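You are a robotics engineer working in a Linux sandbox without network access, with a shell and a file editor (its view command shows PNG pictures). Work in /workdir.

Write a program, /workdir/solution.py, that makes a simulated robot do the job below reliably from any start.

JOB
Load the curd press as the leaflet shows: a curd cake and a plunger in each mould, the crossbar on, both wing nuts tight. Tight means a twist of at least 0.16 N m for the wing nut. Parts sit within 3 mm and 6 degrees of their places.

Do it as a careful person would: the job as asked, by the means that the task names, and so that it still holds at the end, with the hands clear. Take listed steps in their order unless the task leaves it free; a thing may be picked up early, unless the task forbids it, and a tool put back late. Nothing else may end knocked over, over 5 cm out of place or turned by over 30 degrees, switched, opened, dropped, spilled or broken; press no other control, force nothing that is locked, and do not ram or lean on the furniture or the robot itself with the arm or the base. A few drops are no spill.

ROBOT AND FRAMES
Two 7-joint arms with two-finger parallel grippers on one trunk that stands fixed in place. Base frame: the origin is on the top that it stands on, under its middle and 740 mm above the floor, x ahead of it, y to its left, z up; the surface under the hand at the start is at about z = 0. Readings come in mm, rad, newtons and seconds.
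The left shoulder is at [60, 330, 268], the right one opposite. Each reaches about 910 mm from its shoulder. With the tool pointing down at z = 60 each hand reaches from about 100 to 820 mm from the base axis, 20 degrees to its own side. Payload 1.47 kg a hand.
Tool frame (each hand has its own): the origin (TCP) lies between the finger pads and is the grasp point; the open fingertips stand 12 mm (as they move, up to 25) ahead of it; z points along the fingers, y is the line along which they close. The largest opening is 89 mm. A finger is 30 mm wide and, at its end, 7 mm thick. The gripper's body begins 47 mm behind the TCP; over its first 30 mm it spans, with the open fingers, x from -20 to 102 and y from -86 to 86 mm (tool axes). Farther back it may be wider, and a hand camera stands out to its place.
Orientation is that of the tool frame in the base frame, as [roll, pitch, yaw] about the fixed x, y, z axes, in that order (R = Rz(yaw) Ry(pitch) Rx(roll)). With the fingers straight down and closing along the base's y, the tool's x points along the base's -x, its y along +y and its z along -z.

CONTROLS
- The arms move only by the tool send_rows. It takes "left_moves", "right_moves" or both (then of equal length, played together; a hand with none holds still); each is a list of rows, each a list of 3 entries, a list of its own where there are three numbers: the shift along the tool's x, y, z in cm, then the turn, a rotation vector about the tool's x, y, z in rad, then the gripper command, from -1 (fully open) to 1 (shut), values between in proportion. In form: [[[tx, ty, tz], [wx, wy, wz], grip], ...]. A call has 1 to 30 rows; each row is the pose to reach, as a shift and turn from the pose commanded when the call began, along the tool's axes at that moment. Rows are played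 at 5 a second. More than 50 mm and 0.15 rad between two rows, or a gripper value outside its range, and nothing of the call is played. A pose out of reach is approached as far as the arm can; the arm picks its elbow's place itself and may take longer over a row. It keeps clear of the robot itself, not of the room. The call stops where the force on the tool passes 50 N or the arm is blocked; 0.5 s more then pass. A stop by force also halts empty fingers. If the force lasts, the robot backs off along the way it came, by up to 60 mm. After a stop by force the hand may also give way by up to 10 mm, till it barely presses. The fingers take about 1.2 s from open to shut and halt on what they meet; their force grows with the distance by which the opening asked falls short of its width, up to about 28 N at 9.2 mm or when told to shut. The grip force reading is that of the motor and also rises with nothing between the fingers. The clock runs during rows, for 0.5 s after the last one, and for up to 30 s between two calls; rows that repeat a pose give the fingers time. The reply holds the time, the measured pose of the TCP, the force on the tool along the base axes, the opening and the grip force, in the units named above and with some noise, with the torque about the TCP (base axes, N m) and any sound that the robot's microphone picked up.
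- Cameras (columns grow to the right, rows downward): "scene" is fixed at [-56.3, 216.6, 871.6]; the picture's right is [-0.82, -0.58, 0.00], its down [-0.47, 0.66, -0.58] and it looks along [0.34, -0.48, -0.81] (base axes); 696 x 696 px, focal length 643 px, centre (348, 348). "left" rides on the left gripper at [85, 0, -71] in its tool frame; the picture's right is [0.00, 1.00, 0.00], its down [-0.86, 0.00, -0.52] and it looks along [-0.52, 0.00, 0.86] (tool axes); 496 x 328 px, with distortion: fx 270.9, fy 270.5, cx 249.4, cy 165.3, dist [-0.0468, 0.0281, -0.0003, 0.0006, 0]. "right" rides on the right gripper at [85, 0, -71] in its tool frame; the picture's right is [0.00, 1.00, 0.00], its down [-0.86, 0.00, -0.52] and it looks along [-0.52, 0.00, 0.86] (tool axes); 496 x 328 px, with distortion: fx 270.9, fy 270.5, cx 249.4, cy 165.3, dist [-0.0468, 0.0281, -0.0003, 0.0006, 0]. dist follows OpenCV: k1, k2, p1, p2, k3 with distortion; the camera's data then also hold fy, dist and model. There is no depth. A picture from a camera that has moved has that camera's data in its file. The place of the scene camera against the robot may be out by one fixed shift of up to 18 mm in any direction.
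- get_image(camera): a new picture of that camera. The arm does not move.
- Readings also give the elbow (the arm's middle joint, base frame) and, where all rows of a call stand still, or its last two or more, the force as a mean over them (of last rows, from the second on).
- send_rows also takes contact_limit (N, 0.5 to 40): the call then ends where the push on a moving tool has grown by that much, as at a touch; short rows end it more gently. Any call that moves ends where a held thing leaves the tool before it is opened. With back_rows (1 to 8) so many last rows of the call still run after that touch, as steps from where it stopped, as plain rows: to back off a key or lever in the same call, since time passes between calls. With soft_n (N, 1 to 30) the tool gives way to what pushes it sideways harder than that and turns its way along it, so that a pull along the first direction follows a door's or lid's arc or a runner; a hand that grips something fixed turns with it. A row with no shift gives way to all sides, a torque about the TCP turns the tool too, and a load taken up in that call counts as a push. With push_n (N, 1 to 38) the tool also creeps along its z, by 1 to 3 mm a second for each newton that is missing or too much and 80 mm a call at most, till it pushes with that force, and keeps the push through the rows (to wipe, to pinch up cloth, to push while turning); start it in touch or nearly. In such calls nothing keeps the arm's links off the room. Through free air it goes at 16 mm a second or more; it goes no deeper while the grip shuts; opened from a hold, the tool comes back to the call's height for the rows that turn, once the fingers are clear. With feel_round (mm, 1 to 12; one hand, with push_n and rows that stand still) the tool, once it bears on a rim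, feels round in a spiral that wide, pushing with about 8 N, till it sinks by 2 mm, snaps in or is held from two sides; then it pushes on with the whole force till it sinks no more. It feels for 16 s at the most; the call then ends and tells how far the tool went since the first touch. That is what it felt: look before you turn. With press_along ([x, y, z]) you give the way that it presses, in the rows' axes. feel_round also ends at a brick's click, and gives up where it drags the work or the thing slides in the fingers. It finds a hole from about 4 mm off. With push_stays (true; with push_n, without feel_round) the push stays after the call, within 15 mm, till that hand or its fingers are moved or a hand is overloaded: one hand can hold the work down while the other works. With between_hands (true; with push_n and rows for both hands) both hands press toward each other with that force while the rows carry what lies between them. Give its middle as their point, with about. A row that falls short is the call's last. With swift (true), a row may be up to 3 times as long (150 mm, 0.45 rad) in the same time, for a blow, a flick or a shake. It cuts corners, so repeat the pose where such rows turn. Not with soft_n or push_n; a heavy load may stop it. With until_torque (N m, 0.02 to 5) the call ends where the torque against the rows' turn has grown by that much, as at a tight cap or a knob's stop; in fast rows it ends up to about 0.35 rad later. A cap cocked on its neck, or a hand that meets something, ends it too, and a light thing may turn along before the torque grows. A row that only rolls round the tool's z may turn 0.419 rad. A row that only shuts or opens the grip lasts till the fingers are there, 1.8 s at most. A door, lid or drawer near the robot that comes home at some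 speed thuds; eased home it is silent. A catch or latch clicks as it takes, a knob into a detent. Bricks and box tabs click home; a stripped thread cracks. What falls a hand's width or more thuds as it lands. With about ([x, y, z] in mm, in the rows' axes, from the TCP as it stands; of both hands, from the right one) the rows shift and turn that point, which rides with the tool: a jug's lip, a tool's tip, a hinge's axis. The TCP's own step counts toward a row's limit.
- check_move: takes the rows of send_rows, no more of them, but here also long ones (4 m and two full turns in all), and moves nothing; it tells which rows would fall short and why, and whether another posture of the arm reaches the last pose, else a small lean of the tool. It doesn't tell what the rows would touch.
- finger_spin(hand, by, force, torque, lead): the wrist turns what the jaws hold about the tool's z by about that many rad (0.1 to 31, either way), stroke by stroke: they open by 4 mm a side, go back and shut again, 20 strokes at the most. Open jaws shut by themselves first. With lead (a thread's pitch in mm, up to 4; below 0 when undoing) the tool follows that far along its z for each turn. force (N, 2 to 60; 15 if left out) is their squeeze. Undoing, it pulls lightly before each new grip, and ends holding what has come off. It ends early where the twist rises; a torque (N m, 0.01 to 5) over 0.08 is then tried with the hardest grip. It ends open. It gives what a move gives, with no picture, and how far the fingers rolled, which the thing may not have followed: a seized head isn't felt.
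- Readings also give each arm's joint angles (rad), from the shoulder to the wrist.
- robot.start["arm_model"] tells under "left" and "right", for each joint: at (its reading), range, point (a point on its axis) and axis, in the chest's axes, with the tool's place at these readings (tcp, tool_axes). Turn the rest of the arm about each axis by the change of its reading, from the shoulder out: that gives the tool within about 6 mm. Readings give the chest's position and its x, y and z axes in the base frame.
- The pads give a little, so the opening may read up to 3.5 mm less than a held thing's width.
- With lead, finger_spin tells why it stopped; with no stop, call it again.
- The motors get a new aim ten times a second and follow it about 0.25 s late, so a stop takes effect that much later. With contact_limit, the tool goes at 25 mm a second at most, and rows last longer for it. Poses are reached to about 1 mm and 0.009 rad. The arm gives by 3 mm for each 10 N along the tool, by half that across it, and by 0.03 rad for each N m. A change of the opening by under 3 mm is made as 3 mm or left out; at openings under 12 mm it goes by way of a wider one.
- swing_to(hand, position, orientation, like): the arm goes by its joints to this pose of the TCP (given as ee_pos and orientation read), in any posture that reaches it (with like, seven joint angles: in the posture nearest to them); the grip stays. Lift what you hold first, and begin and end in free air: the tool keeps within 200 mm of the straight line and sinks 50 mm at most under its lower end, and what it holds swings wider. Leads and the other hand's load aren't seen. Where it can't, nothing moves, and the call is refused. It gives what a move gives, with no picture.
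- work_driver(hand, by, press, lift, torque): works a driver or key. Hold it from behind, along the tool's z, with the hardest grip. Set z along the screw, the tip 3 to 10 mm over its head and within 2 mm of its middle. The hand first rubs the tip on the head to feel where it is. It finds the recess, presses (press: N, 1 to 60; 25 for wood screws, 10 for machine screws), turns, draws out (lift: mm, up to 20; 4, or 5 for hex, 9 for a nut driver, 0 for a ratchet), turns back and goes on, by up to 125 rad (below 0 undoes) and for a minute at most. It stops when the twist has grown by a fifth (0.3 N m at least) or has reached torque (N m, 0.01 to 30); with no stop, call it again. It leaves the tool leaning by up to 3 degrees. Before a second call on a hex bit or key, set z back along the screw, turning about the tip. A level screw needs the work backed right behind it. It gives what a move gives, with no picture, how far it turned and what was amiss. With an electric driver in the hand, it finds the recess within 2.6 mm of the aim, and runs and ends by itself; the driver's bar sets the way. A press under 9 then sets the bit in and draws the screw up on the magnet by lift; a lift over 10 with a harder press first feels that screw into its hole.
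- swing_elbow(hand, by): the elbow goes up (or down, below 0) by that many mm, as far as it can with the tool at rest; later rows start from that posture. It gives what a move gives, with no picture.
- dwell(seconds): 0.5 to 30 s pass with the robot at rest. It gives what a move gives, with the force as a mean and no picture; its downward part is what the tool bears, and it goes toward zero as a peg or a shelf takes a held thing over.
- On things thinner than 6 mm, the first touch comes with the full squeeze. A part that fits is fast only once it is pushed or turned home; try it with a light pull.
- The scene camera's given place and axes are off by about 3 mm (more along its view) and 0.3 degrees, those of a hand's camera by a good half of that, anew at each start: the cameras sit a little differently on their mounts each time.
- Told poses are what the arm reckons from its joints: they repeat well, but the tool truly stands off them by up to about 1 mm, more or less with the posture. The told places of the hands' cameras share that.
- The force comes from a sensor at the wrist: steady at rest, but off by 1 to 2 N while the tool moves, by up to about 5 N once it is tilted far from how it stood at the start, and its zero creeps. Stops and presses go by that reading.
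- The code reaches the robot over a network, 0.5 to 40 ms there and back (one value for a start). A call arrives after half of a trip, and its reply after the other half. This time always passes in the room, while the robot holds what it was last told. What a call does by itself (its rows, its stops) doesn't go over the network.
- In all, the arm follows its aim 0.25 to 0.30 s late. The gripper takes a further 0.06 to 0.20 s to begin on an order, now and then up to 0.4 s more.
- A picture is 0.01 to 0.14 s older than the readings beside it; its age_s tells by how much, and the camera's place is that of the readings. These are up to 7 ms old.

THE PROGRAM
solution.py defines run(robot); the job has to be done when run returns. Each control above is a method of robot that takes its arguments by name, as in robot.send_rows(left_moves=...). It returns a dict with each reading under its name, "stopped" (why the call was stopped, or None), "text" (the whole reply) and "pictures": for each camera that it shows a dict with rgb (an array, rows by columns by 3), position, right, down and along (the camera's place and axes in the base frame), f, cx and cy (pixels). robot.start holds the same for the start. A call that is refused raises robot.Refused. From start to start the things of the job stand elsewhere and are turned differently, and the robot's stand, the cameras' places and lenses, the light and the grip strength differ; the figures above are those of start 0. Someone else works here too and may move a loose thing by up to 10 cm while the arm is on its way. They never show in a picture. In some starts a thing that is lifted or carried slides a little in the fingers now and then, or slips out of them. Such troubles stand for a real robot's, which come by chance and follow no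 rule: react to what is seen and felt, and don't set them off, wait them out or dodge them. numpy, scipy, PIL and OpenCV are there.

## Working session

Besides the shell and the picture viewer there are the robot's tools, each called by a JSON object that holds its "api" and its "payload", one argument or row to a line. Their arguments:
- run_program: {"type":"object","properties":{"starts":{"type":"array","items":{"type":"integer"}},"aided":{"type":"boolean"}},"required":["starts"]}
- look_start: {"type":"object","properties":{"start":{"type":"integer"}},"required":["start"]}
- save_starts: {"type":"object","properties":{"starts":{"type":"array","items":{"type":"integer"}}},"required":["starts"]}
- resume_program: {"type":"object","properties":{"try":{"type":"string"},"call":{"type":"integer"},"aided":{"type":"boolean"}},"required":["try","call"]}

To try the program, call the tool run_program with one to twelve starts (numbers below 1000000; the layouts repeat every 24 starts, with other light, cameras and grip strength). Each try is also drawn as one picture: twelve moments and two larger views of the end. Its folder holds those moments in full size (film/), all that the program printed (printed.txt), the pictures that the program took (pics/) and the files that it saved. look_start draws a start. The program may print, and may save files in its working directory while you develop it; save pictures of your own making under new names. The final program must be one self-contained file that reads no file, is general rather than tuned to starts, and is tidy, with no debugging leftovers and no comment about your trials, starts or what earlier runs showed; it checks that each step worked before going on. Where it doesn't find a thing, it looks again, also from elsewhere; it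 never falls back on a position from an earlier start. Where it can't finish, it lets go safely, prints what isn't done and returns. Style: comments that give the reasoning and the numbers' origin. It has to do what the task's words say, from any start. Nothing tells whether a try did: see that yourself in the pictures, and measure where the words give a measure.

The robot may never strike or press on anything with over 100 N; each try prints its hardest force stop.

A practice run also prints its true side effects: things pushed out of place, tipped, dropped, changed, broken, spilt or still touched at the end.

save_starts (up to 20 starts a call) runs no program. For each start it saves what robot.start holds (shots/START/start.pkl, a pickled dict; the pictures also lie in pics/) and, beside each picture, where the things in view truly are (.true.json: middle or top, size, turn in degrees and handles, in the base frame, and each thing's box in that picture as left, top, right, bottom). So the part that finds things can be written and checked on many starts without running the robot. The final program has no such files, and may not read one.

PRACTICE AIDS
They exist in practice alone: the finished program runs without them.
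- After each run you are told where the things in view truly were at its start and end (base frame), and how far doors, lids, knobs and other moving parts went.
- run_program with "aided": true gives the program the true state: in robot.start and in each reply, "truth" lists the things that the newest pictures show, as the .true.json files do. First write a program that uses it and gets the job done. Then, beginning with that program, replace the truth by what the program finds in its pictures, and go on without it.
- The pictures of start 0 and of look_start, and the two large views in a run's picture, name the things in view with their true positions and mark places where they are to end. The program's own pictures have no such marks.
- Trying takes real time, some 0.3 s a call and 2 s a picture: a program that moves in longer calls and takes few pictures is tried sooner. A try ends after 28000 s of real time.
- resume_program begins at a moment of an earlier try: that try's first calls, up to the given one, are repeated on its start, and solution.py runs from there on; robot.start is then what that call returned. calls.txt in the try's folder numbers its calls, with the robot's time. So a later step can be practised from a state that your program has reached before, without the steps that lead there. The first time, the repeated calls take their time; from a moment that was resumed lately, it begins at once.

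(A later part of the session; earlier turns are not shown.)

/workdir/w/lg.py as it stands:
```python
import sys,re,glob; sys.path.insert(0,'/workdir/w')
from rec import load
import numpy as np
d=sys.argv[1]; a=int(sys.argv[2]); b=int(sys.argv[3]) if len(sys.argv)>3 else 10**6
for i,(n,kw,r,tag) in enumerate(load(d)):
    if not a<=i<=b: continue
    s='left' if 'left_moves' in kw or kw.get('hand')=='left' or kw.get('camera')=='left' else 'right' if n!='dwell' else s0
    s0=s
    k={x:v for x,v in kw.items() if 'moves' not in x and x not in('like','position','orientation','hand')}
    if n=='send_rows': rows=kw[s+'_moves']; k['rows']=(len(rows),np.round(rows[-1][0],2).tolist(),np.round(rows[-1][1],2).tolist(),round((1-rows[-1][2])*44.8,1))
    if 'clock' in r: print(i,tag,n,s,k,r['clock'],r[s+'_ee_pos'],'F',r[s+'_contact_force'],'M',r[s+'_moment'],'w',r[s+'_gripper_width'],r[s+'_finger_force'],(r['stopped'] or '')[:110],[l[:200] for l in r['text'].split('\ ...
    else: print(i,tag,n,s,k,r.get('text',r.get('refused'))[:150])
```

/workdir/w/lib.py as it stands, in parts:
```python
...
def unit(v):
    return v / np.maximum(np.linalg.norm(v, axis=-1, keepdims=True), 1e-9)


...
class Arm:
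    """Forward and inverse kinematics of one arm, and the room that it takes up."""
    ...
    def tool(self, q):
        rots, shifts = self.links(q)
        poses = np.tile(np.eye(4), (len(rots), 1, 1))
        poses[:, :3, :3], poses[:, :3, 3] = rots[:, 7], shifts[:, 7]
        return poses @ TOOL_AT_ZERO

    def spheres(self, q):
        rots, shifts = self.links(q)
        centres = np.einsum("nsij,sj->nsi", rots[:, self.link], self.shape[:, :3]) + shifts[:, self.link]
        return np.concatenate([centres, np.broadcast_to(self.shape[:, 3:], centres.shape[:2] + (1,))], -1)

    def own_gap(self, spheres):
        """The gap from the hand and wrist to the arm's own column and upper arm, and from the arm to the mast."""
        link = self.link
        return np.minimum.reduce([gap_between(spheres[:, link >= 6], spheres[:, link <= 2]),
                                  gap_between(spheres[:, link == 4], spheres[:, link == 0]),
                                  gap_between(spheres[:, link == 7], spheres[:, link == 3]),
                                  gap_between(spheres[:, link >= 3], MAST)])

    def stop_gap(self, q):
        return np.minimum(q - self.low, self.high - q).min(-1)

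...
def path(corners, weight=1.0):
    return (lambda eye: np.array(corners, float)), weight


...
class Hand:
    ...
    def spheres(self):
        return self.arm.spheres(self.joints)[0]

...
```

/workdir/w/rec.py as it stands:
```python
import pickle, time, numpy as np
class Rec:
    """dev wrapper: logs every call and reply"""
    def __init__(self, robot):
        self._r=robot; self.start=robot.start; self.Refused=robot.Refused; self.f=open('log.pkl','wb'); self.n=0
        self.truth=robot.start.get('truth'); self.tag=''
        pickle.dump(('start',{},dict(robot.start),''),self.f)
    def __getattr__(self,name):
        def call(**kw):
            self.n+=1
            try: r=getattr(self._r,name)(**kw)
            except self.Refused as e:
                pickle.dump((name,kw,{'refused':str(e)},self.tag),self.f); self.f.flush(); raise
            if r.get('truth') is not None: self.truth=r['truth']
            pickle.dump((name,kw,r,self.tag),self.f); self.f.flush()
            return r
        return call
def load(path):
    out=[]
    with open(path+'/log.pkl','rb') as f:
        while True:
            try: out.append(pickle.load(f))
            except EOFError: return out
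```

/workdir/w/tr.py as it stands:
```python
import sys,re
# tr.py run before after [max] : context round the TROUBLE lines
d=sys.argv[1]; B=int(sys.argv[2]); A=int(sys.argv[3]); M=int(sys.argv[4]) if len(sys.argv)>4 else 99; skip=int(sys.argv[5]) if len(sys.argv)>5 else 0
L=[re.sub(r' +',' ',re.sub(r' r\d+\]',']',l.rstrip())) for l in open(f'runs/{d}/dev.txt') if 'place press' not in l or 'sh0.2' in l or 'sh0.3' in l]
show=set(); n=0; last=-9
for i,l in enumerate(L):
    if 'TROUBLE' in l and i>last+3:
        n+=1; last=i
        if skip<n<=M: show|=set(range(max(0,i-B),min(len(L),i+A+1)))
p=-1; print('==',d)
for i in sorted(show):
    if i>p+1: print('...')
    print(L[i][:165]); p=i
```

```bash
cd /workdir; python3 w/lg.py runs/033_start0 553 561 | cut -c1-260; cat > w/refs.py <<'E'
import sys,glob; sys.path.insert(0,'w')
from rec import load
from lib import *
np.set_printoptions(precision=2,suppress=True,linewidth=200)
for d in sorted(glob.glob('runs/'+sys.argv[1]+'_*')):
    L=load(d); st=L[0][2]; last=st; seen=set()
    for i,(n,kw,r,tag) in enumerate(L):
        if 'refused' in r and n=='swing_to':
            s=kw['hand']; a=Arm(s,st); q0=np.array(last[s+'_joint angles']); q1=np.array(kw['like']); key=tuple(q1.round(1))
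            if key in seen: continue
            seen.add(key); q=np.linspace(q0,q1,12); T=a.tool(q)[:,:3,3]
            u=unit(T[-1]-T[0]); dev=np.linalg.norm((T-T[0])-np.outer((T-T[0])@u,u),axis=1).max()
            print(d[5:],i,tag,s,q0,q1,'own',a.own_gap(a.spheres(q)).round(),'stop',a.stop_gap(q).min().round(2),'dev',dev.round(),'sink',(min(T[0,2],T[-1,2])-T[:,2].min()).round(),T[0].round(),T[-1].round(),r['refused'][:60])
        if 'clock' in r: last=r
E
python3 w/refs.py 033
```

```text
553 twist send_rows right {'rows': (5, [0.0, 0.0, 0.0], [0.0, 0.0, 0.0], 55.0)} 811.8 [226.0, -159.2, 166.7] F [-0.4, 0.0, 0.1] M [0.0, -0.07, 0.02] w 54.3 0.0  
554 tighten send_rows right {'rows': (1, [0.0, 0.0, 0.0], [0.0, 0.0, 0.0], 0.0)} 813.3 [224.9, -159.3, 166.6] F [-3.2, -0.4, 0.5] M [0.0, 0.04, 0.02] w 18.9 27.7  
555 tighten send_rows right {'until_torque': 0.08, 'rows': (4, [0.0, 0.0, 0.02], [-0.0, -0.0, 1.24], 0.0)} 814.7 [225.2, -159.5, 166.3] F [-1.5, -1.8, 0.3] M [-0.03, 0.02, 0.06] w 18.9 27.7  
556 tighten send_rows right {'rows': (1, [0.0, 0.0, 0.0], [0.0, 0.0, 0.0], 55.0)} 816.1 [226.1, -158.8, 166.5] F [-0.2, 0.1, 0.0] M [0.0, -0.04, 0.02] w 54.3 0.0  
557 tighten send_rows right {'rows': (10, [0.0, 0.0, -0.02], [-0.0, -0.0, -3.14], 55.0)} 818.8 [226.5, -159.0, 166.7] F [-0.2, 0.1, 0.1] M [-0.01, -0.04, 0.02] w 54.3 0.0  
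558 tighten send_rows right {'rows': (1, [0.0, 0.0, 0.0], [0.0, 0.0, 0.0], 0.0)} 820.3 [226.3, -158.7, 166.6] F [-0.7, -0.2, -0.1] M [-0.02, -0.07, 0.03] w 18.9 27.9  
559 tighten send_rows right {'until_torque': 0.08, 'rows': (10, [0.0, 0.0, 0.06], [0.0, 0.0, 3.14], 0.0)} 824.1 [224.0, -159.9, 166.1] F [-5.6, -4.4, 1.7] M [-0.07, 0.12, 0.03] w 18.9 27.4  
560 tighten send_rows right {'rows': (1, [0.0, 0.0, 0.0], [0.0, 0.0, 0.0], 55.0)} 826.3 [223.5, -160.0, 165.8] F [-0.1, 0.0, -0.2] M [0.02, -0.02, 0.01] w 54.3 0.0  
561 tighten send_rows right {'rows': (10, [0.25, 0.03, -0.09], [0.01, 0.0, 3.14], 55.0)} row 1 steps farther than a row can; nothing moved
033_start2 23 survey right [-0.78 -0.81  1.31  1.64  1.16  1.47 -1.  ] [-1.64 -0.48  0.28  1.92  0.13  1.68 -1.37] own [ 55.  76.  88. 105. 123. 143. 163. 177. 185. 193. 202. 210.] stop 1.22 dev 279.0 sink 0.0 [270. 215. 379.] [ 170. -640.  418.] it found no way there; nothing moved
033_start4 435 clear_hand right [ 2.31  1.35 -2.69  3.06 -2.29 -1.35  1.71] [ 1.91  0.47 -1.71  1.94 -2.66 -1.31  2.67] own [ 11.  18.  23.  30.  41.  56.  73.  91. 110. 129. 149. 168.] stop 0.1 dev 31.0 sink 0.0 [ 195. -226.  168.] [ 338. -146.  263.] it found no way there; nothing moved
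033_start6 23 survey right [-0.79 -0.81  1.31  1.64  1.16  1.47 -1.  ] [-1.64 -0.48  0.28  1.92  0.13  1.68 -1.37] own [ 55.  76.  88. 104. 123. 142. 162. 177. 185. 193. 202. 210.] stop 1.21 dev 279.0 sink 0.0 [270. 215. 378.] [ 170. -640.  418.] it found no way there; nothing moved
033_start8 243 put cake right [ 1.51 -0.41 -0.68  2.37  1.02  0.31 -2.19] [ 1.57 -0.66 -0.57  2.6   1.93 -0.74 -2.39] own [224. 216. 208. 201. 194. 187. 181. 175. 170. 165. 160. 156.] stop 0.56 dev 44.0 sink 0.0 [413.  61. 356.] [ 395. -150.  265.] it found no way there; nothing moved
033_start8 280 put cake right [ 0.99 -0.33 -0.33  2.28  1.03  0.49 -2.23] [ 1.16 -0.56 -0.45  2.43  1.88 -0.4  -2.42] own [245. 241. 237. 232. 228. 223. 219. 215. 211. 208. 205. 203.] stop 0.64 dev 54.0 sink 0.0 [452.  26. 386.] [ 487. -169.  350.] it found no way there; nothing moved
033_start8 317 put cake right [ 0.99 -0.34 -0.33  2.28  1.02  0.49 -2.23] [ 1.16 -0.56 -0.44  2.43  1.88 -0.41 -2.42] own [246. 241. 237. 232. 227. 223. 218. 214. 211. 207. 204. 202.] stop 0.64 dev 54.0 sink 0.0 [451.  27. 387.] [ 486. -168.  351.] it found no way there; nothing moved
```

```bash
cd /workdir; python3 w/tr.py 033_start5 9 0 2 1 | grep -v survey;  python3 w/tr.py 033_start5 18 0 7 6 | grep -v survey; python3 w/tr.py 033_start11 6 0 3 | grep -v survey
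```

```text
== 033_start5
...
[212 296s] place mould n1 sh0.62 [278.3 -225.2 25.2] d[0.6 0.1 -0.2] t0.4 y90.5 | err[1.2 -1.3 -0.8] t0 y-81.0
[214 301s] line {'contact_limit': 3} short 0.0 [ 277.7 -215.8 116.8] goal [ 277.2 -215.7 116.9] F [-0.1 -1. 0.5]
[216 302s] held cake n1 sh0.38 [278.4 -224.4 70.6] d[-0.3 0.7 -2.2] t0.2 y-89.9 | err[1.4 -3.4 0.6] t15 y-22.0 w45.2 inhand[-3.5 -0.6 46.9]
[216 302s] held cake n1 sh0.57 [278.6 -220.3 71.6] d[-0.1 4.8 -1.3] t11.4 y-89.9 | err[1.6 -3.5 1.2] t15 y-22.0 w45.2 inhand[-7.2 -0.9 45. ]
[216 302s] held cake n1 sh0.54 [278.6 -220.2 71.9] d[-0.1 4.9 -0.9] t12.2 y-89.9 | err[1.6 -3.6 1.4] t15 y-22.0 w45.2 inhand[-7.2 -0.9 44.6]
[219 305s] held cake n1 sh0.54 [278. -223.4 95.3] d[0.3 -3.2 -1.3] t11.4 y-89.9 | err[1. -6.6 -0.1] t15 y-22.0 w45.2 inhand[-4.4 -1.1 47.1]
[219 305s] held cake n1 sh0.57 [278. -230.9 106.4] d[ 0.3 -10.7 9.8] t5.7 y-89.9 | err[ 1. -12. 11.3] t15 y-22.0 w45.2 inhand[5.7 -1.1 38.3]
[219 305s] held cake n1 sh0.57 [278. -230.9 106.5] d[ 0.3 -10.7 9.9] t5.8 y-89.9 | err[ 1. -12. 11.4] t15 y-22.0 w45.2 inhand[5.7 -1.1 38.2]
[219 305s] place mould n1 sh0.80 [278.3 -224.7 25.4] d[0.6 0.6 -0. ] t0.4 y90.5 | err[1.2 -0.8 -0.6] t0 y-81.0
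[219 305s] put TROUBLE the cake has slid so far that the fingers would be in the way
== 033_start5
...
[693 1019s] twist -96 0.5 16.8
[698 1024s] check_down nut n1 sh0.60 [280.8 -369.4 136.6] d[1.9 -0.6 -4.4] t0.0 y-73.7 | err[0.8 -1.4 -0.9] t0 y-73.0
[698 1024s] tighten ok
[698 1024s] plan ('nut', (-100, 0, 138)) right [239.7 74.5 8.2] yaw 34 [-0.3 -0.5 1.3 2.1 0.5 1.2 0.2]
[705 1034s] take nut n2 sh0.64 [239.5 74.9 9.3] d[0.3 0.3 0.2] t0.0 y122.8 | err[0.5 -1.1 -1.2] t0 y123.0
[707 1038s] line {'contact_limit': 5} short 0.0 [239.4 74.9 39.9] goal [239.5 74.9 39.4] F [-0.8 -0.9 1.2]
[710 1043s] fetch ok
[712 1044s] held nut n1 sh0.70 [239.9 74.2 184.9] d[0.1 -0.7 -0. ] t0.0 y123.6 | err[-0.1 -0.8 -0.6] t0 y123.0 w41.6 inhand[-0.2 0.6 30.8]
[712 1044s] held nut n1 sh0.70 [239.7 74.1 184.9] d[-0.1 -0.8 -0.1] t1.1 y123.2 | err[-0.1 -0.8 -0.6] t0 y123.0 w41.6 inhand[-0.4 0.6 30.8]
[712 1044s] held nut n1 sh0.70 [239.7 74.1 184.9] d[-0.1 -0.8 -0. ] t1.1 y123.2 | err[-0.1 -0.8 -0.6] t0 y123.0 w41.6 inhand[-0.4 0.6 30.8]
[715 1048s] held nut n1 sh0.74 [277.5 -168.8 184.6] d[0.4 -0.5 -0.2] t0.1 y90.1 | err[0.5 -0.9 -0.9] t0 y90.0 w41.6 inhand[0.2 1.2 31. ]
[715 1048s] held nut n1 sh0.75 [277.3 -168.8 184.7] d[0.3 -0.5 -0.2] t1.2 y89.8 | err[0.5 -0.9 -0.9] t0 y90.0 w41.6 inhand[0.1 1.2 30.9]
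[715 1048s] held nut n1 sh0.75 [277.3 -168.8 184.7] d[0.3 -0.5 -0.1] t1.3 y89.8 | err[0.6 -0.9 -0.8] t0 y90.0 w41.6 inhand[0.1 1.2 30.9]
[718 1050s] held nut n1 sh0.70 [278. -169.3 161. ] d[0.2 0.3 -0.3] t0.1 y90.0 | err[0. -1.3 -1.5] t0 y90.0 w41.6 inhand[0.4 0.9 31.3]
[718 1050s] held nut n1 sh0.71 [277.7 -169.3 160.9] d[-0.1 0.3 -0.4] t1.4 y89.7 | err[-0. -1.3 -1.6] t0 y90.0 w41.6 inhand[0.1 0.9 31.4]
[718 1050s] held nut n1 sh0.71 [277.7 -169.3 161. ] d[-0.1 0.3 -0.4] t1.5 y89.7 | err[-0. -1.3 -1.5] t0 y90.0 w41.6 inhand[0.1 0.9 31.3]
[720 1054s] line {'contact_limit': 3} short 5.2 [ 277.8 -168.3 179. ] goal [ 278.1 -168.4 173.9] F [-0.5 -0.7 1.2] stopped in row 9 (right hand): the force on the to
[725 1058s] check nut n1 sh0.12 [277.9 -164.2 145.2] d[-0. 5.2 -0.1] t2.1 y91.9 | err[-2. 203.4 7.7] t0 y-73.0
[725 1058s] put TROUBLE the nut does not sit in its place
== 033_start11
...
[49 73s] take mould n2 sh0.77 [331.4 -444. 10.9] d[0.5 -0.2 0. ] t0.0 y-90.0 | err[2.4 -3. 0.9] t0 y-60.0
[51 78s] line {'contact_limit': 5} short 0.0 [ 331.2 -444.1 69.4] goal [ 331.4 -444. 69.4] F [0.4 0.6 0.3]
[54 84s] fetch ok
[56 85s] held mould n1 sh0.12 [332.4 -444.2 183.4] d[0.7 -0.2 -1.5] t0.0 y-89.9 | err[0.4 -3.2 12.4] t0 y-58.0 w58.8 inhand[0.2 -0.6 60.3]
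[56 85s] held mould n1 sh0.34 [332.5 -445.4 173.7] d[ 0.8 -1.4 -11.3] t1.5 y-89.9 | err[0.5 -3.6 2.7] t0 y-58.0 w58.8 inhand[1.4 -0.7 70. ]
[56 85s] held mould n1 sh0.34 [332.7 -445.5 173.5] d[ 0.9 -1.5 -11.4] t1.9 y-89.9 | err[0.7 -3.5 2.5] t0 y-58.0 w58.8 inhand[1.6 -0.9 70.2]
[56 85s] put TROUBLE the mould sits askew in the fingers
...
[111 162s] put ok
[111 162s] plan ('mould', (-43, 0, 26)) right [ 218.2 -451.8 12. ] yaw 30 [ 0.5 -0.7 -0.7 2.4 2.7 -1.3 2.7]
[118 171s] take mould n2 sh0.76 [217.6 -447.1 11.1] d[0.1 0.2 0. ] t0.0 y30.0 | err[-0.4 2.9 1.1] t0 y0.0
[120 175s] line {'contact_limit': 5} short 0.0 [ 217.5 -446.9 69.5] goal [ 217.6 -447.1 69.6] F [ 0.4 -0.2 0.1]
[123 180s] EVENT fetch mould send_rows [] stopped in row 5 (right hand): the held thing left the tool; the commanded pose [ 217.8 -447.1 176. ] 29.1
[124 182s] fetch ok
[126 183s] put TROUBLE the mould slipped out
...
[237 338s] held mould n1 sh0.51 [205.4 -200.5 22.1] d[-4.4 6. -4.7] t2.1 y-48.3 | err[-2.8 2.6 -3.9] t1 y-22.0 w59.6 inhand[-7.5 -0.8 63.5]
[237 338s] held mould n1 sh0.51 [205.3 -200.4 22. ] d[-4.5 6.2 -4.8] t2.2 y-48.3 | err[-2.9 2.8 -4. ] t1 y-22.0 w59.6 inhand[-7.7 -0.8 63.6]
[243 346s] check mould n1 sh0.78 [209.7 -206.1 26. ] d[-1.7 0.9 0.4] t0.6 y-48.5 | err[3. -1.2 0. ] t0 y-21.0
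[245 349s] centre_cake ok
[245 349s] plan ('cake', (-43, 0, 26)) right [250.7 60.2 10.5] yaw 30 [ 0.6 0.5 0.8 1.5 2.8 -1.3 -2.2]
[253 359s] take cake n1 sh0.04 [254.2 58.3 7.7] d[2.3 -2.9 0.5] t3.5 y30.0 | err[0.3 73.2 -2.4] t0 y-42.0
[253 359s] fetch TROUBLE the cake is not where it was
```

```bash
cd /workdir && wc -l src/*.py && cat src/a_head.py src/b_arm.py
```

```text
   80 src/a_head.py
  143 src/b_arm.py
  178 src/c_things.py
  143 src/d_sight.py
  111 src/e_search.py
  244 src/f_motion.py
  473 src/g_job.py
 1372 total
"""Load the curd press: moulds, curd cakes, plungers, crossbar, wing nuts.

Lengths are in mm and angles in rad, in the base frame unless a name says otherwise.
"""
import collections
import contextlib
import functools
import itertools

import cv2
import numpy as np
from scipy import ndimage
from scipy.spatial.transform import Rotation

UP = np.array([0.0, 0.0, 1.0])


def unit(v):
    return v / np.maximum(np.linalg.norm(v, axis=-1, keepdims=True), 1e-9)


def wrap(angle, period=2 * np.pi):
    return (angle + period / 2) % period - period / 2


def turn(rotvec):
    return Rotation.from_rotvec(rotvec).as_matrix()


def turn_about(axis, angle):
    """Rotation matrices about x (0), y (1) or z (2), one for each angle."""
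    angle = np.asarray(angle, float)
    i, j = (axis + 1) % 3, (axis + 2) % 3
    rot = np.zeros(angle.shape + (3, 3))
    rot[..., axis, axis] = 1
    rot[..., i, i] = rot[..., j, j] = np.cos(angle)
    rot[..., j, i] = np.sin(angle)
    rot[..., i, j] = -np.sin(angle)
    return rot


def frame(pos=(0, 0, 0), rot=None):
    pose = np.eye(4)
    pose[:3, 3] = pos
    if rot is not None:
        pose[:3, :3] = rot
    return pose


def inverse(pose):
    return frame(-pose[:3, :3].T @ pose[:3, 3], pose[:3, :3].T)


def carry(pose, points):
    return np.asarray(points) @ pose[:3, :3].T + pose[:3, 3]


def raised(pose, by):
    return frame(by * UP) @ pose


def rolled(pose, angle):
    return pose @ frame(rot=turn_about(2, angle))


def standing(pos, yaw=0.0):
    return frame(pos, turn_about(2, yaw))


def pointing_down(pos, yaw):
    """A tool pose with the fingers down and the tool's x (the camera's side) at the bearing yaw."""
    return frame(pos, turn_about(2, yaw) @ np.diag([1.0, -1.0, -1.0]))


def yaw_of(pose):
    return np.arctan2(pose[1, 0], pose[0, 0])


def tilt_of(pose):
    return np.arccos(min(1.0, abs(pose[2, 2])))


# ---------------------------------------------------------------- the arms' geometry

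# robot.start["arm_model"] with all joints at zero, measured from the shoulder: the arm then stands
# upright, joints 1, 3, 5, 7 turn about z and the others about y. The left arm is the right one's mirror image.
PIVOTS = np.array([[0, 0, 0], [0, 0, 0], [0, 0, 293], [52.5, 0, 293],
                   [-25, 0, 635.5], [-25, 0, 635.5], [-101, 0, 732.5]])
TOOL_AT_ZERO = frame((-101, 0, 882.3), np.diag([-1.0, -1.0, 1.0]))

# The right arm's outline as capsules (link, end, end, radius), measured in pictures of the arm.
LINK_CAPSULES = [
    (0, (0, 0, -260), (0, 0, -113), 48), (1, (0, 0, -113), (0, 0, 0), 48), (1, (0, -8, 0), (0, 60, 0), 52),
    (2, (0, 82, -12), (0, 82, 105), 50), (2, (0, 80, 105), (0, 0, 110), 46), (2, (0, 0, 110), (0, 0, 200), 46),
    (3, (0, 0, 200), (52, 20, 293), 46), (3, (52, 25, 293), (52, -50, 293), 46),
    (4, (52, -70, 293), (-25, -70, 375), 44), (4, (-25, -70, 385), (-25, 0, 385), 42),
    (4, (-25, 0, 385), (-25, 0, 510), 42), (5, (-25, 0, 510), (-25, -60, 625), 40),
    (6, (-25, -55, 635), (-25, 15, 635), 42), (6, (-101, 0, 620), (-101, 0, 715), 44)]
# The same for the hand, in tool axes: body, the box on its back, camera, knuckles and open fingers.
HAND_CAPSULES = [
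    ((3, -20, -125), (3, 20, -125), 38), ((4, -25, -78), (4, 25, -78), 34), ((-42, 0, -108), (-42, 0, -90), 20),
    ((55, 0, -110), (93, 0, -82), 20), ((0, 70, -62), (0, 46, -2), 18), ((0, -70, -62), (0, -46, -2), 18)]
# The camera mast between the arms: foot, pole and head.
MAST_CAPSULES = [((0, 0, 20), (0, 0, 50), 42), ((3, 0, 120), (-170, 0, 750), 24), ((-110, 0, 810), (-170, 0, 810), 70)]


def balls(a, b, radius):
    """A capsule as a row of spheres (x, y, z, radius)."""
    count = int(np.ceil(np.linalg.norm(np.subtract(b, a)) / (0.9 * radius))) + 1
    return np.c_[np.linspace(a, b, count), np.full(count, radius)]


def gap_between(a, b):
    """The least gap between two sets of spheres, for each of the postures along the first axis."""
    pa, pb = a[..., :3], b[..., :3]
    square = (pa ** 2).sum(-1)[..., :, None] + (pb ** 2).sum(-1)[..., None, :] - 2 * pa @ np.swapaxes(pb, -1, -2)
    return (np.sqrt(np.maximum(square, 0)) - a[..., :, None, 3] - b[..., None, :, 3]).min((-1, -2))


MAST = np.vstack([balls(*capsule) for capsule in MAST_CAPSULES])


class Arm:
    """Forward and inverse kinematics of one arm, and the room that it takes up."""

    def __init__(self, side, start):
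        model = start["arm_model"][side]
        self.sense = np.array([-1 if side == "left" and i % 2 == 0 else 1 for i in range(7)])
        self.roll = np.eye(7)[6] * self.sense      # the joint motion that rolls the tool about its z
        self.shoulder = np.add(start["chest position"], model["point"][0])
        self.low, self.high = np.transpose(model["range"])
        rows = [(link, ball * (1, self.sense[0], 1, 1)) for link, *shape in LINK_CAPSULES for ball in balls(*shape)]
        rows += [(7, np.r_[carry(TOOL_AT_ZERO, ball[:3]), ball[3]]) for shape in HAND_CAPSULES for ball in balls(*shape)]
        self.link = np.array([link for link, _ in rows])
        self.shape = np.array([ball for _, ball in rows])

    def links(self, q):
        """Rotation and shift of links 0 to 7 for postures q (n by 7)."""
        q = np.atleast_2d(q) * self.sense
        rots = [np.tile(np.eye(3), (len(q), 1, 1))]
        shifts = [np.tile(self.shoulder, (len(q), 1))]
        for i, pivot in enumerate(PIVOTS):
            rots.append(rots[-1] @ turn_about(1 if i % 2 else 2, q[:, i]))
            shifts.append(shifts[-1] + (rots[-2] - rots[-1]) @ pivot)
        return np.stack(rots, 1), np.stack(shifts, 1)

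    def tool(self, q):
        rots, shifts = self.links(q)
        poses = np.tile(np.eye(4), (len(rots), 1, 1))
        poses[:, :3, :3], poses[:, :3, 3] = rots[:, 7], shifts[:, 7]
        return poses @ TOOL_AT_ZERO

    def spheres(self, q):
        rots, shifts = self.links(q)
        centres = np.einsum("nsij,sj->nsi", rots[:, self.link], self.shape[:, :3]) + shifts[:, self.link]
        return np.concatenate([centres, np.broadcast_to(self.shape[:, 3:], centres.shape[:2] + (1,))], -1)

    def own_gap(self, spheres):
        """The gap from the hand and wrist to the arm's own column and upper arm, and from the arm to the mast."""
        link = self.link
        return np.minimum.reduce([gap_between(spheres[:, link >= 6], spheres[:, link <= 2]),
                                  gap_between(spheres[:, link == 4], spheres[:, link == 0]),
                                  gap_between(spheres[:, link == 7], spheres[:, link == 3]),
                                  gap_between(spheres[:, link >= 3], MAST)])

    def stop_gap(self, q):
        return np.minimum(q - self.low, self.high - q).min(-1)

    def postures(self, pose, step=0.06):
        """All postures that put the tool at pose, with joint 7 tried in steps.

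        Joint 7 fixes the wrist's centre, its distance from the shoulder fixes the elbow's bend, and the
        elbow must swivel to where the forearm is square to the axis of joint 6.
        """
        q7 = np.arange(self.low[6], self.high[6], step)
        rot6 = pose[:3, :3] @ TOOL_AT_ZERO[:3, :3].T @ turn_about(2, -q7)
        reach = pose[:3, 3] + rot6 @ (PIVOTS[5] - TOOL_AT_ZERO[:3, 3]) - self.shoulder
        upper, fore = PIVOTS[3], PIVOTS[4] - PIVOTS[3]
        bend = ((reach ** 2).sum(1) - upper @ upper - fore @ fore) / (2 * np.linalg.norm(upper) * np.linalg.norm(fore))
        q4 = np.arctan2(upper[0], upper[2]) - np.arctan2(fore[0], fore[2]) + np.arccos(np.clip(bend, -1, 1))
        rot4 = turn_about(1, q4)
        line = unit(upper + rot4 @ fore)
        normal = np.cross([0, 1, 0], line)
        way, axis6 = unit(reach), rot6[:, :, 1]
        along = (way * axis6).sum(1)
        aside = axis6 - along[:, None] * way
        swivel = -(rot4[:, :, 2] * line).sum(1) * along / (
            (rot4[:, :, 2] * normal).sum(1) * np.linalg.norm(aside, axis=1) + 1e-12)
        valid = (abs(bend) < 1) & (abs(swivel) < 1)
        cos = np.clip(swivel, -1, 1)[:, None]
        found = []
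        for side, flip in itertools.product((1, -1), (1, -1)):
            out = cos * unit(aside) + side * np.sqrt(1 - cos ** 2) * np.cross(way, unit(aside))
            rot3 = np.stack([way, out, np.cross(way, out)], 2) @ np.stack([line, normal, np.cross(line, normal)], 1)
            wrist = np.swapaxes(rot3 @ rot4, 1, 2) @ rot6
            found.append(np.c_[np.arctan2(flip * rot3[:, 1, 2], flip * rot3[:, 0, 2]),
                               flip * np.arccos(np.clip(rot3[:, 2, 2], -1, 1)),
                               np.arctan2(flip * rot3[:, 2, 1], -flip * rot3[:, 2, 0]), q4,
                               np.arctan2(-wrist[:, 0, 1], wrist[:, 1, 1]),
                               np.arctan2(-wrist[:, 2, 0], wrist[:, 2, 2]), q7][valid] * self.sense)
        q = np.vstack(found)
        return q[self.stop_gap(q) > 0]

    def follow(self, q, poses):
        """Postures (poses by n by 7) that lead from each of q through the poses with the least joint motion,
        and whether each got there."""
        q, path, arrived = np.array(q, float, ndmin=2), [], True
        axes = np.array([[0, i % 2, 1 - i % 2] for i in range(7)]) * self.sense[:, None]
        for pose in poses:
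            for _ in range(4):
                rots, shifts = self.links(q)
                tip = rots[:, 7] @ TOOL_AT_ZERO[:3, 3] + shifts[:, 7]
                spin = np.einsum("nkij,kj->nki", rots[:, :7], axes)
                pivot = np.einsum("nkij,kj->nki", rots[:, :7], PIVOTS) + shifts[:, :7]
                # 300 mm, a link's length, makes shifts and turns comparable.
                jac = np.concatenate([np.cross(spin, tip[:, None] - pivot) / 300, spin], 2)
                left = pose[:3, :3] @ np.swapaxes(rots[:, 7] @ TOOL_AT_ZERO[:3, :3], 1, 2)
                error = np.c_[(pose[:3, 3] - tip) / 300, Rotation.from_matrix(left).as_rotvec()]
                move = jac @ np.linalg.solve(np.swapaxes(jac, 1, 2) @ jac + 1e-4 * np.eye(6), error[..., None])
                q = q + np.clip(move[..., 0], -0.3, 0.3)
            arrived = arrived & (abs(error).max(1) < 0.003)
            path.append(q)
        return np.array(path), arrived
```

```bash
cd /workdir && cat src/c_things.py src/d_sight.py
```

```text
# ---------------------------------------------------------------- the things and the hand as shapes

class Solid:
    """A block, rod or tube that stands upright in pose, for gaps and lines of sight."""

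    def __init__(self, pose, half_x, half_y, bottom, top, is_round=False, bore=0):
        self.back = inverse(pose @ frame((0, 0, (bottom + top) / 2)))
        self.half, self.is_round, self.bore = np.array([half_x, half_y, (top - bottom) / 2]), is_round, bore

    def distance(self, points):
        local = carry(self.back, points)
        out = abs(local) - self.half
        if self.is_round:
            radius = np.hypot(local[..., 0], local[..., 1])
            wall = np.maximum(radius - self.half[0], self.bore - radius if self.bore else -np.inf)
            out = np.stack([wall, out[..., 2]], -1)
        return np.linalg.norm(np.maximum(out, 0), axis=-1) + np.minimum(out.max(-1), 0)

    def hides(self, points, eye):
        """Whether it lies between each point and the eye. It is shrunk so that it just clears its own edges,
        and a ray that only cuts a corner doesn't count, as rims are rounded by up to 3 mm."""
        shrink = 0.15 - np.minimum(self.distance(points), 0)[:, None]
        half, start = self.half - shrink, carry(self.back, points)
        ray = carry(self.back, eye) - start + 1e-9
        cuts = (np.stack([-half, half]) - start) / ray
        enter, leave = np.maximum(cuts.min(0).max(1), 0), np.minimum(cuts.max(0).min(1), 1)
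        if self.is_round:
            square = (ray[:, :2] ** 2).sum(1)
            nearest = -(start * ray)[:, :2].sum(1) / square
            miss = ((start + nearest[:, None] * ray)[:, :2] ** 2).sum(1)
            chord = np.sqrt(np.maximum(half[:, 0] ** 2 - miss, 0) / square)
            enter, leave = np.maximum(enter, nearest - chord), np.minimum(leave, nearest + chord)
            widest = miss + square * np.maximum((enter - nearest) ** 2, (leave - nearest) ** 2)
            leave = np.where(widest < (self.bore + 0.15) ** 2, 0, leave)
        return (leave - enter) * np.linalg.norm(ray, axis=1) > 3.1


def block(half_x, half_y, bottom, top, x=0):
    return x, (half_x, half_y, bottom, top)


def rod(radius, bottom, top, x=0, bore=0):
    return x, (radius, radius, bottom, top, True, bore)


def ring(radius, z, x=0, weight=1.0, bevel=0):
    """An edge is a function that gives its corners as seen from the eye, and a weight for how sharp it is.

    A rounded rim (bevel is its radius, below 0 for a lower rim) shows where it turns away from the eye.
    """
    out = turn_about(2, np.linspace(0, 2 * np.pi, 73))[:, :, 0]

    def corners(eye):
        core = (x, 0, z - bevel) + (radius - abs(bevel)) * out
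        view = eye - core
        return core + unit(abs(bevel * view[:, 2:]) * out + bevel * abs((view * out).sum(1, keepdims=True)) * UP) * abs(bevel)
    return corners, weight


def path(corners, weight=1.0):
    return (lambda eye: np.array(corners, float)), weight


def oblong(half_x, half_y, z, weight=1.0):
    return path([(half_x * i, half_y * j, z) for i, j in ((1, 1), (-1, 1), (-1, -1), (1, -1), (1, 1))], weight)


def flanks(low, high, x=0, weight=1.0):
    """The two lines where a rod or cone, given by (radius, z) at its ends, turns away from the eye."""
    def corners(eye, side):
        slope = (high[0] - low[0]) / (high[1] - low[1])
        reach = (low[0] + slope * (eye[2] - low[1])) / (np.hypot(eye[0] - x, eye[1]) + 1e-9)
        angle = np.arctan2(eye[1], eye[0] - x) + side * np.arccos(np.clip(reach, -1, 1))
        return np.array([(x + r * np.cos(angle), r * np.sin(angle), z) for r, z in (low, high)])
    return [(functools.partial(corners, side=side), weight) for side in (1, -1)]


TRAY_TOP, SEAT_X, POST_X, POST_TOP = 26, 43, 100, 150
HEIGHT = {"press": TRAY_TOP, "leaflet": 0, "mould": 62, "cake": 42, "plunger": 52, "bar": 18, "nut": 21}
WING = np.array([(9.5, 0, 2.8), (15.8, 0, 5), (20.9, 0, 13), (19.6, 0, 20.8), (13, 0, 20.8), (7.6, 0, 11.6)])

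# Each thing in its own frame (the middle of its foot, z up), as measured in the hand cameras' pictures.
SOLIDS = {
    "press": [block(125, 60, 0, 22), block(86, 51, 22, TRAY_TOP), rod(4, 22, POST_TOP, POST_X), rod(4, 22, POST_TOP, -POST_X)],
    "mould": [rod(30, 0, 62, bore=27)],
    "cake": [rod(25, 0, 42)],
    "plunger": [rod(26, 0, 9.6), rod(11.4, 9.6, 52)],
    "bar": [block(120, 16, 0, 18)],
    "nut": [rod(9.5, 0, 11), block(4, 1.6, 8, 21, 17), block(4, 1.6, 8, 21, -17)],
    "leaflet": [block(153, 210, -120, 0)]}
EDGES = {
    "press": [oblong(124.6, 59.5, 21.7), oblong(124.4, 59.3, 1.8, 0.3), oblong(83.6, 49.6, 30.2),
              *[edge for end in (1, -1) for edge in (ring(31.9, 29, end * SEAT_X, 0.4), ring(3, 149.7, end * POST_X, 2),
                                                     *flanks((3.85, 28), (3.85, 149), end * POST_X))]],
    "mould": [ring(29.9, 61.7), ring(26.75, 61.7), ring(30, 0, weight=0.3), *flanks((29.7, 0), (29.7, 62), weight=0.6)],
    "cake": [ring(24.9, 41.6, bevel=3), ring(24.9, 0.6, weight=0.6, bevel=-3), *flanks((25, 3), (25, 39))],
    "plunger": [ring(26.1, 10, bevel=1), ring(25.7, 0, weight=0.5, bevel=-1), ring(11.5, 51.6, bevel=1.5), ring(11.4, 9.5),
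                *flanks((11.4, 10), (11.4, 50))],
    "bar": [oblong(119.9, 15.9, 18), oblong(119.8, 15.75, 0.2), ring(4.5, 18, POST_X, 3), ring(4.5, 18, -POST_X, 3)],
    "nut": [ring(4, 11.1, weight=2), ring(8, 11.1), ring(9.5, 0), *flanks((9.3, 0), (7.8, 11), weight=0.5),
            *[path(WING * (end, 1, 1) + (0, face, 0), 0.5) for end in (1, -1) for face in (1.6, -1.6)]],
    "leaflet": [oblong(153, 210, 0)]}


class Thing:
    def __init__(self, kind, pose):
        self.kind, self.pose = kind, pose
        self.squash = np.ones(3)      # a soft thing's size along its axes, as shares of its size at rest

    def point(self, share):
        """The point on its axis at that share of its height."""
        return carry(self.pose, (0, 0, share * HEIGHT[self.kind]))

    def solids(self):
        return [Solid(self.pose @ frame((x, 0, 0)), *shape) for x, shape in SOLIDS[self.kind]]

    def outline(self, eye, spacing):
        """Points along its edges, as far as it doesn't hide them itself: places and directions (own frame), weights."""
        own_eye, found = carry(inverse(self.pose), eye) / self.squash, []
        for corners, weight in EDGES[self.kind]:
            corners = corners(own_eye)
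            steps = np.diff(corners, axis=0)
            ends = np.cumsum(np.linalg.norm(steps, axis=1))
            count = max(int(ends[-1] / spacing), 2 * min(len(steps), 6))
            along = (np.arange(count) + 0.5) * ends[-1] / count
            piece = np.searchsorted(ends, along)
            ways = unit(steps[piece])
            found.append(np.c_[corners[piece + 1] - (ends[piece] - along)[:, None] * ways, ways, np.full(count, weight)])
        found = np.vstack(found)
        found = found[~hidden(found[:, :3], own_eye, Thing(self.kind, np.eye(4)).solids())]
        return found * np.r_[self.squash, self.squash, 1]


def hidden(points, eye, solids):
    return np.any([np.zeros(len(points), bool)] + [solid.hides(points, eye) for solid in solids], 0)


def solids_of(things):
    return [solid for thing in things for solid in thing.solids()]


def fingertip(opening):
    """How far the fingertips stand ahead of the TCP: they swing on 50 mm links, from 12 (open) to 25."""
    return np.sqrt(50 ** 2 - ((opening - 22) / 2) ** 2) - 25


def skin(xs, ys, zs):
    """Points on a box's faces, 8 mm apart at most."""
    axes = [np.linspace(a, b, int((b - a) / 8) + 2) for a, b in (xs, ys, zs)]
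    points = np.stack(np.meshgrid(*axes), -1).reshape(-1, 3)
    return points[((points == points.min(0)) | (points == points.max(0))).any(1)]


def finger_parts(opening):
    """The fingers' tips, shanks and links in tool axes, as measured in pictures of the hand."""
    half, tip = opening / 2, fingertip(opening)
    knuckle = np.array([0, np.interp(opening, (0, 56, 89), (46, 70, 79)), np.interp(opening, (0, 56, 89), (-40, -52, -66))])
    parts = [skin((-15, 15), (half, half + 7), (tip - 10, tip)), skin((-15, 15), (half, half + 12), (tip - 45, tip - 10)),
             np.vstack([skin((-10, 10), (-7, 7), (-7, 7)) + centre for centre in np.linspace([0, half + 8, tip - 44], knuckle, 4)])]
    return parts + [part * (1, -1, 1) for part in parts]


# The rest of the hand: palm, body, the box on its back, the camera and its bracket.
HAND_SKIN = np.vstack([skin((-22, 31), (-51, 51), (-55, -47)), skin((-31, 36), (-50, 50), (-100, -80)),
                       skin((-57, -32), (-16, 16), (-100, -80)), np.linspace((38, 0, -113), (80, 0, -87), 8),
                       skin((-13, 13), (-12, 12), (-13, 13)) @ turn([0, -0.54, 0]).T + (92, 0, -81)])


def least_gap(points, poses, obstacles):
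    """The least gap between points that ride through the poses and the obstacles."""
    points = np.concatenate([carry(pose, points) for pose in poses])
    return min([solid.distance(points).min() for solid in obstacles], default=np.inf)


def hand_gap(poses, opening, obstacles):
    return least_gap(np.vstack([HAND_SKIN, *finger_parts(opening)]), poses, obstacles)


# ---------------------------------------------------------------- measuring things in pictures

class Picture:
    """One picture of a hand camera. mount corrects the camera's told place and is shared by all its pictures."""

    def __init__(self, data, mount, tool, opening, spheres):
        self.data, self.mount, self.tool = data, mount, tool
        self.told = frame(data["position"], Rotation.from_matrix(np.c_[data["right"], data["down"], data["along"]]).as_matrix())
        self.colour = cv2.GaussianBlur(np.asarray(data["rgb"], np.float32), (0, 0), 0.6)
        # Slopes as a share of the local brightness, so that an edge counts the same in light and in shade.
        level = cv2.GaussianBlur(self.colour.mean(2), (0, 0), 3)[..., None] + 25
        self.slope = [cv2.Scharr(self.colour, cv2.CV_32F, *order, scale=1 / 32) / level for order in ((1, 0), (0, 1))]
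        self.clear = self.mask(opening, spheres)

    @property
    def camera(self):
        return self.told @ frame(self.mount[:3], turn(self.mount[3:]))

    @property
    def eye(self):
        return self.camera[:3, 3]

    def project(self, points, camera=None):
        local = carry(inverse(self.camera if camera is None else camera), points)
        flat = np.clip(local[..., :2] / np.maximum(local[..., 2:], 1), -3, 3)
        square = (flat ** 2).sum(-1, keepdims=True)
        k1, k2, p1, p2, _ = self.data["dist"]
        bent = flat * (1 + k1 * square + k2 * square ** 2 + 2 * (flat @ (p2, p1))[..., None]) + square * (p2, p1)
        return bent * (self.data["f"], self.data["fy"]) + (self.data["cx"], self.data["cy"])

    def mask(self, opening, spheres):
        """1 where the picture shows the room, 0 on the fingers, the arms and the picture's border."""
        clear = np.ones(self.colour.shape[:2], np.uint8)
        for part in finger_parts(opening):
            cv2.fillConvexPoly(clear, cv2.convexHull(np.int32(self.project(carry(self.tool, part)))), 0)
        for *centre, radius in spheres:
            way = centre - self.eye
            if way @ self.camera[:3, 2] > 0.5 * np.linalg.norm(way) > 0.6 * radius:
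                across = unit(np.cross(way, self.camera[:3, 0]))
                rim = centre + radius * (turn(np.outer(np.arange(12) * np.pi / 6, unit(way))) @ across)
                cv2.fillConvexPoly(clear, cv2.convexHull(np.int32(self.project(rim))), 0)
        return np.float32(cv2.erode(clear, np.ones((7, 7), np.uint8), borderValue=0))

    def shows(self, points):
        return ndimage.map_coordinates(self.clear, self.project(points).T[::-1], order=1) > 0.99


def sample(image, pixels):
    return cv2.remap(image, np.float32(pixels), None, cv2.INTER_LINEAR)


def nudged(pose, by):
    return pose @ frame(by[:3], turn(by[3:]))


FAINT_EDGE = 0.03     # a slope per pixel, as a share of the brightness, that stands well out of the grain
PROFILE_STEP = 0.5    # pixels


class Trace:
    """A thing's outline laid on one picture, with the strength of edges to either side of each of its points."""

    def __init__(self, thing, picture, others, reach):
        self.picture, eye = picture, picture.eye
        scale = np.linalg.norm(thing.pose[:3, 3] - eye) / picture.data["f"]
        outline = thing.outline(eye, 3 * scale)
        points = carry(thing.pose, outline[:, :3])
        seen = picture.shows(points) & ~hidden(points, eye, others)
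        self.share = seen.mean()
        outline, points = outline[seen], points[seen]
        self.points, self.weight = outline[:, :3], outline[:, 6]
        if not len(points):
            return
        self.pixels = picture.project(points)
        way = unit(picture.project(carry(thing.pose, outline[:, :3] + 0.1 * outline[:, 3:6])) - self.pixels)
        self.normal = way[:, ::-1] * (1, -1)
        self.offsets = np.arange(-int(reach / scale) - 4, int(reach / scale) + 4.1, PROFILE_STEP)
        spots = self.pixels[:, None] + self.offsets[:, None] * self.normal[:, None]
        slope = np.stack([sum(sample(image, spots + k * way[:, None]) for k in (-1, 0, 1)) / 3 for image in picture.slope], -1)
        across, along = (np.sqrt((np.einsum("nscd,nd->nsc", slope, v) ** 2).mean(-1)) for v in (self.normal, way))
        # Only a peak of the slope that runs with the outline is an edge; a parabola gives its place.
        before, after = np.roll(across, 1, 1), np.roll(across, -1, 1)
        peak = (across > before) & (across >= after) & (sample(picture.clear, spots) > 0.99)
        peak[:, [0, -1]] = False
        self.strength = peak * np.tanh(np.maximum(across - 1.5 * along, 0) / FAINT_EDGE) ** 2
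        self.steepness = across
        self.place = self.offsets + PROFILE_STEP * peak * (after - before) / (2 * (2 * across - before - after) + 1e-9)

    def shift(self, pose, mount_by=np.zeros(6)):
        """How far each point moves along its normal with the thing at pose."""
        pixels = self.picture.project(carry(pose, self.points), nudged(self.picture.camera, mount_by))
        return ((pixels - self.pixels) * self.normal).sum(1)

    def support(self, shifts, blur):
        """For rows of shifts, the weighted sum of edge strength that the outline then lies on."""
        kernel = np.exp(-0.5 * ((self.offsets[:, None] - self.offsets) / blur) ** 2)
        spread = np.tanh(1.5 * self.strength @ kernel)
        column = np.clip(np.rint((shifts - self.offsets[0]) / PROFILE_STEP), 0, len(self.offsets) - 1).astype(int)
        return spread[np.arange(len(self.points)), column] @ self.weight

    def match(self, shift, blur):
        """The offset to the likeliest edge for each point, and the trust in it."""
        off = self.place - shift[:, None]
        trust = self.strength * np.exp(-0.5 * (off / blur) ** 2)
        best = (trust * np.sqrt(self.steepness)).argmax(1)[:, None]
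        return np.take_along_axis(off, best, 1)[:, 0], np.take_along_axis(trust, best, 1)[:, 0]


def measure(thing, pictures, spread, others=(), about=None, mount_spread=(0,) * 6):
    """Moves thing.pose to where its outline lies on the pictures' edges, and returns the share of it that does.

    spread is how far off the pose may be: shifts along, then turns round the axes of about (by default upright,
    at its top). With mount_spread the camera's mount is corrected as well; that takes pictures from several sides.
    """
    spread = np.r_[spread, mount_spread]
    about = frame(thing.point(1)) if about is None else about
    offset = inverse(about) @ thing.pose
    size = max(abs(x) + max(shape[:4]) for x, shape in SOLIDS[thing.kind])
    random, found, share = np.random.default_rng(0), np.zeros(12), 0
    for reach, widths in ((2 * max(spread[:3]) + size * max(spread[3:6]), (1, 0.4, 0.16)), (1.5, ())):
        traces = [trace for trace in (Trace(thing, p, others, reach) for p in pictures) if len(trace.points) > 8]
        if not traces:
            return 0
        # The unknowns count in units of their spread, so their prior is the unit matrix.
        slopes = [np.transpose([trace.shift(nudged(about, (found * spread + by)[:6]) @ offset, by[6:])
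                                for by in np.diag(spread) / 100]) * 100 for trace in traces]
        step = np.zeros(12)
        for width in widths:
            tries = step + width * random.normal(size=(600, 12)) * (np.arange(12) < 6) * (np.arange(600) > 0)[:, None]
            scores = sum(trace.support(tries @ slope.T, 0.7 + 0.3 * width * np.sqrt((slope[:, :6] ** 2).sum(1).mean()))
                         for trace, slope in zip(traces, slopes))
            step = tries[(scores / (scores.max() + 1e-9) - 0.005 * (tries ** 2).sum(1)).argmax()]
        slope, weight = np.vstack(slopes), np.concatenate([trace.weight for trace in traces])
        for blur in (2, 1.5, 1.2, 1, 0.8, 0.8):
            off, trust = np.hstack([trace.match(s @ step, blur) for trace, s in zip(traces, slopes)])
            pull = slope.T * (trust * weight)
            step = step + np.linalg.solve(pull @ slope + np.eye(12), pull @ off - found - step)
        found, share = found + step, trust @ weight / weight.sum()
        thing.pose = nudged(about, (found * spread)[:6]) @ offset
        pictures[0].mount += (step * spread)[6:]
    return share
```

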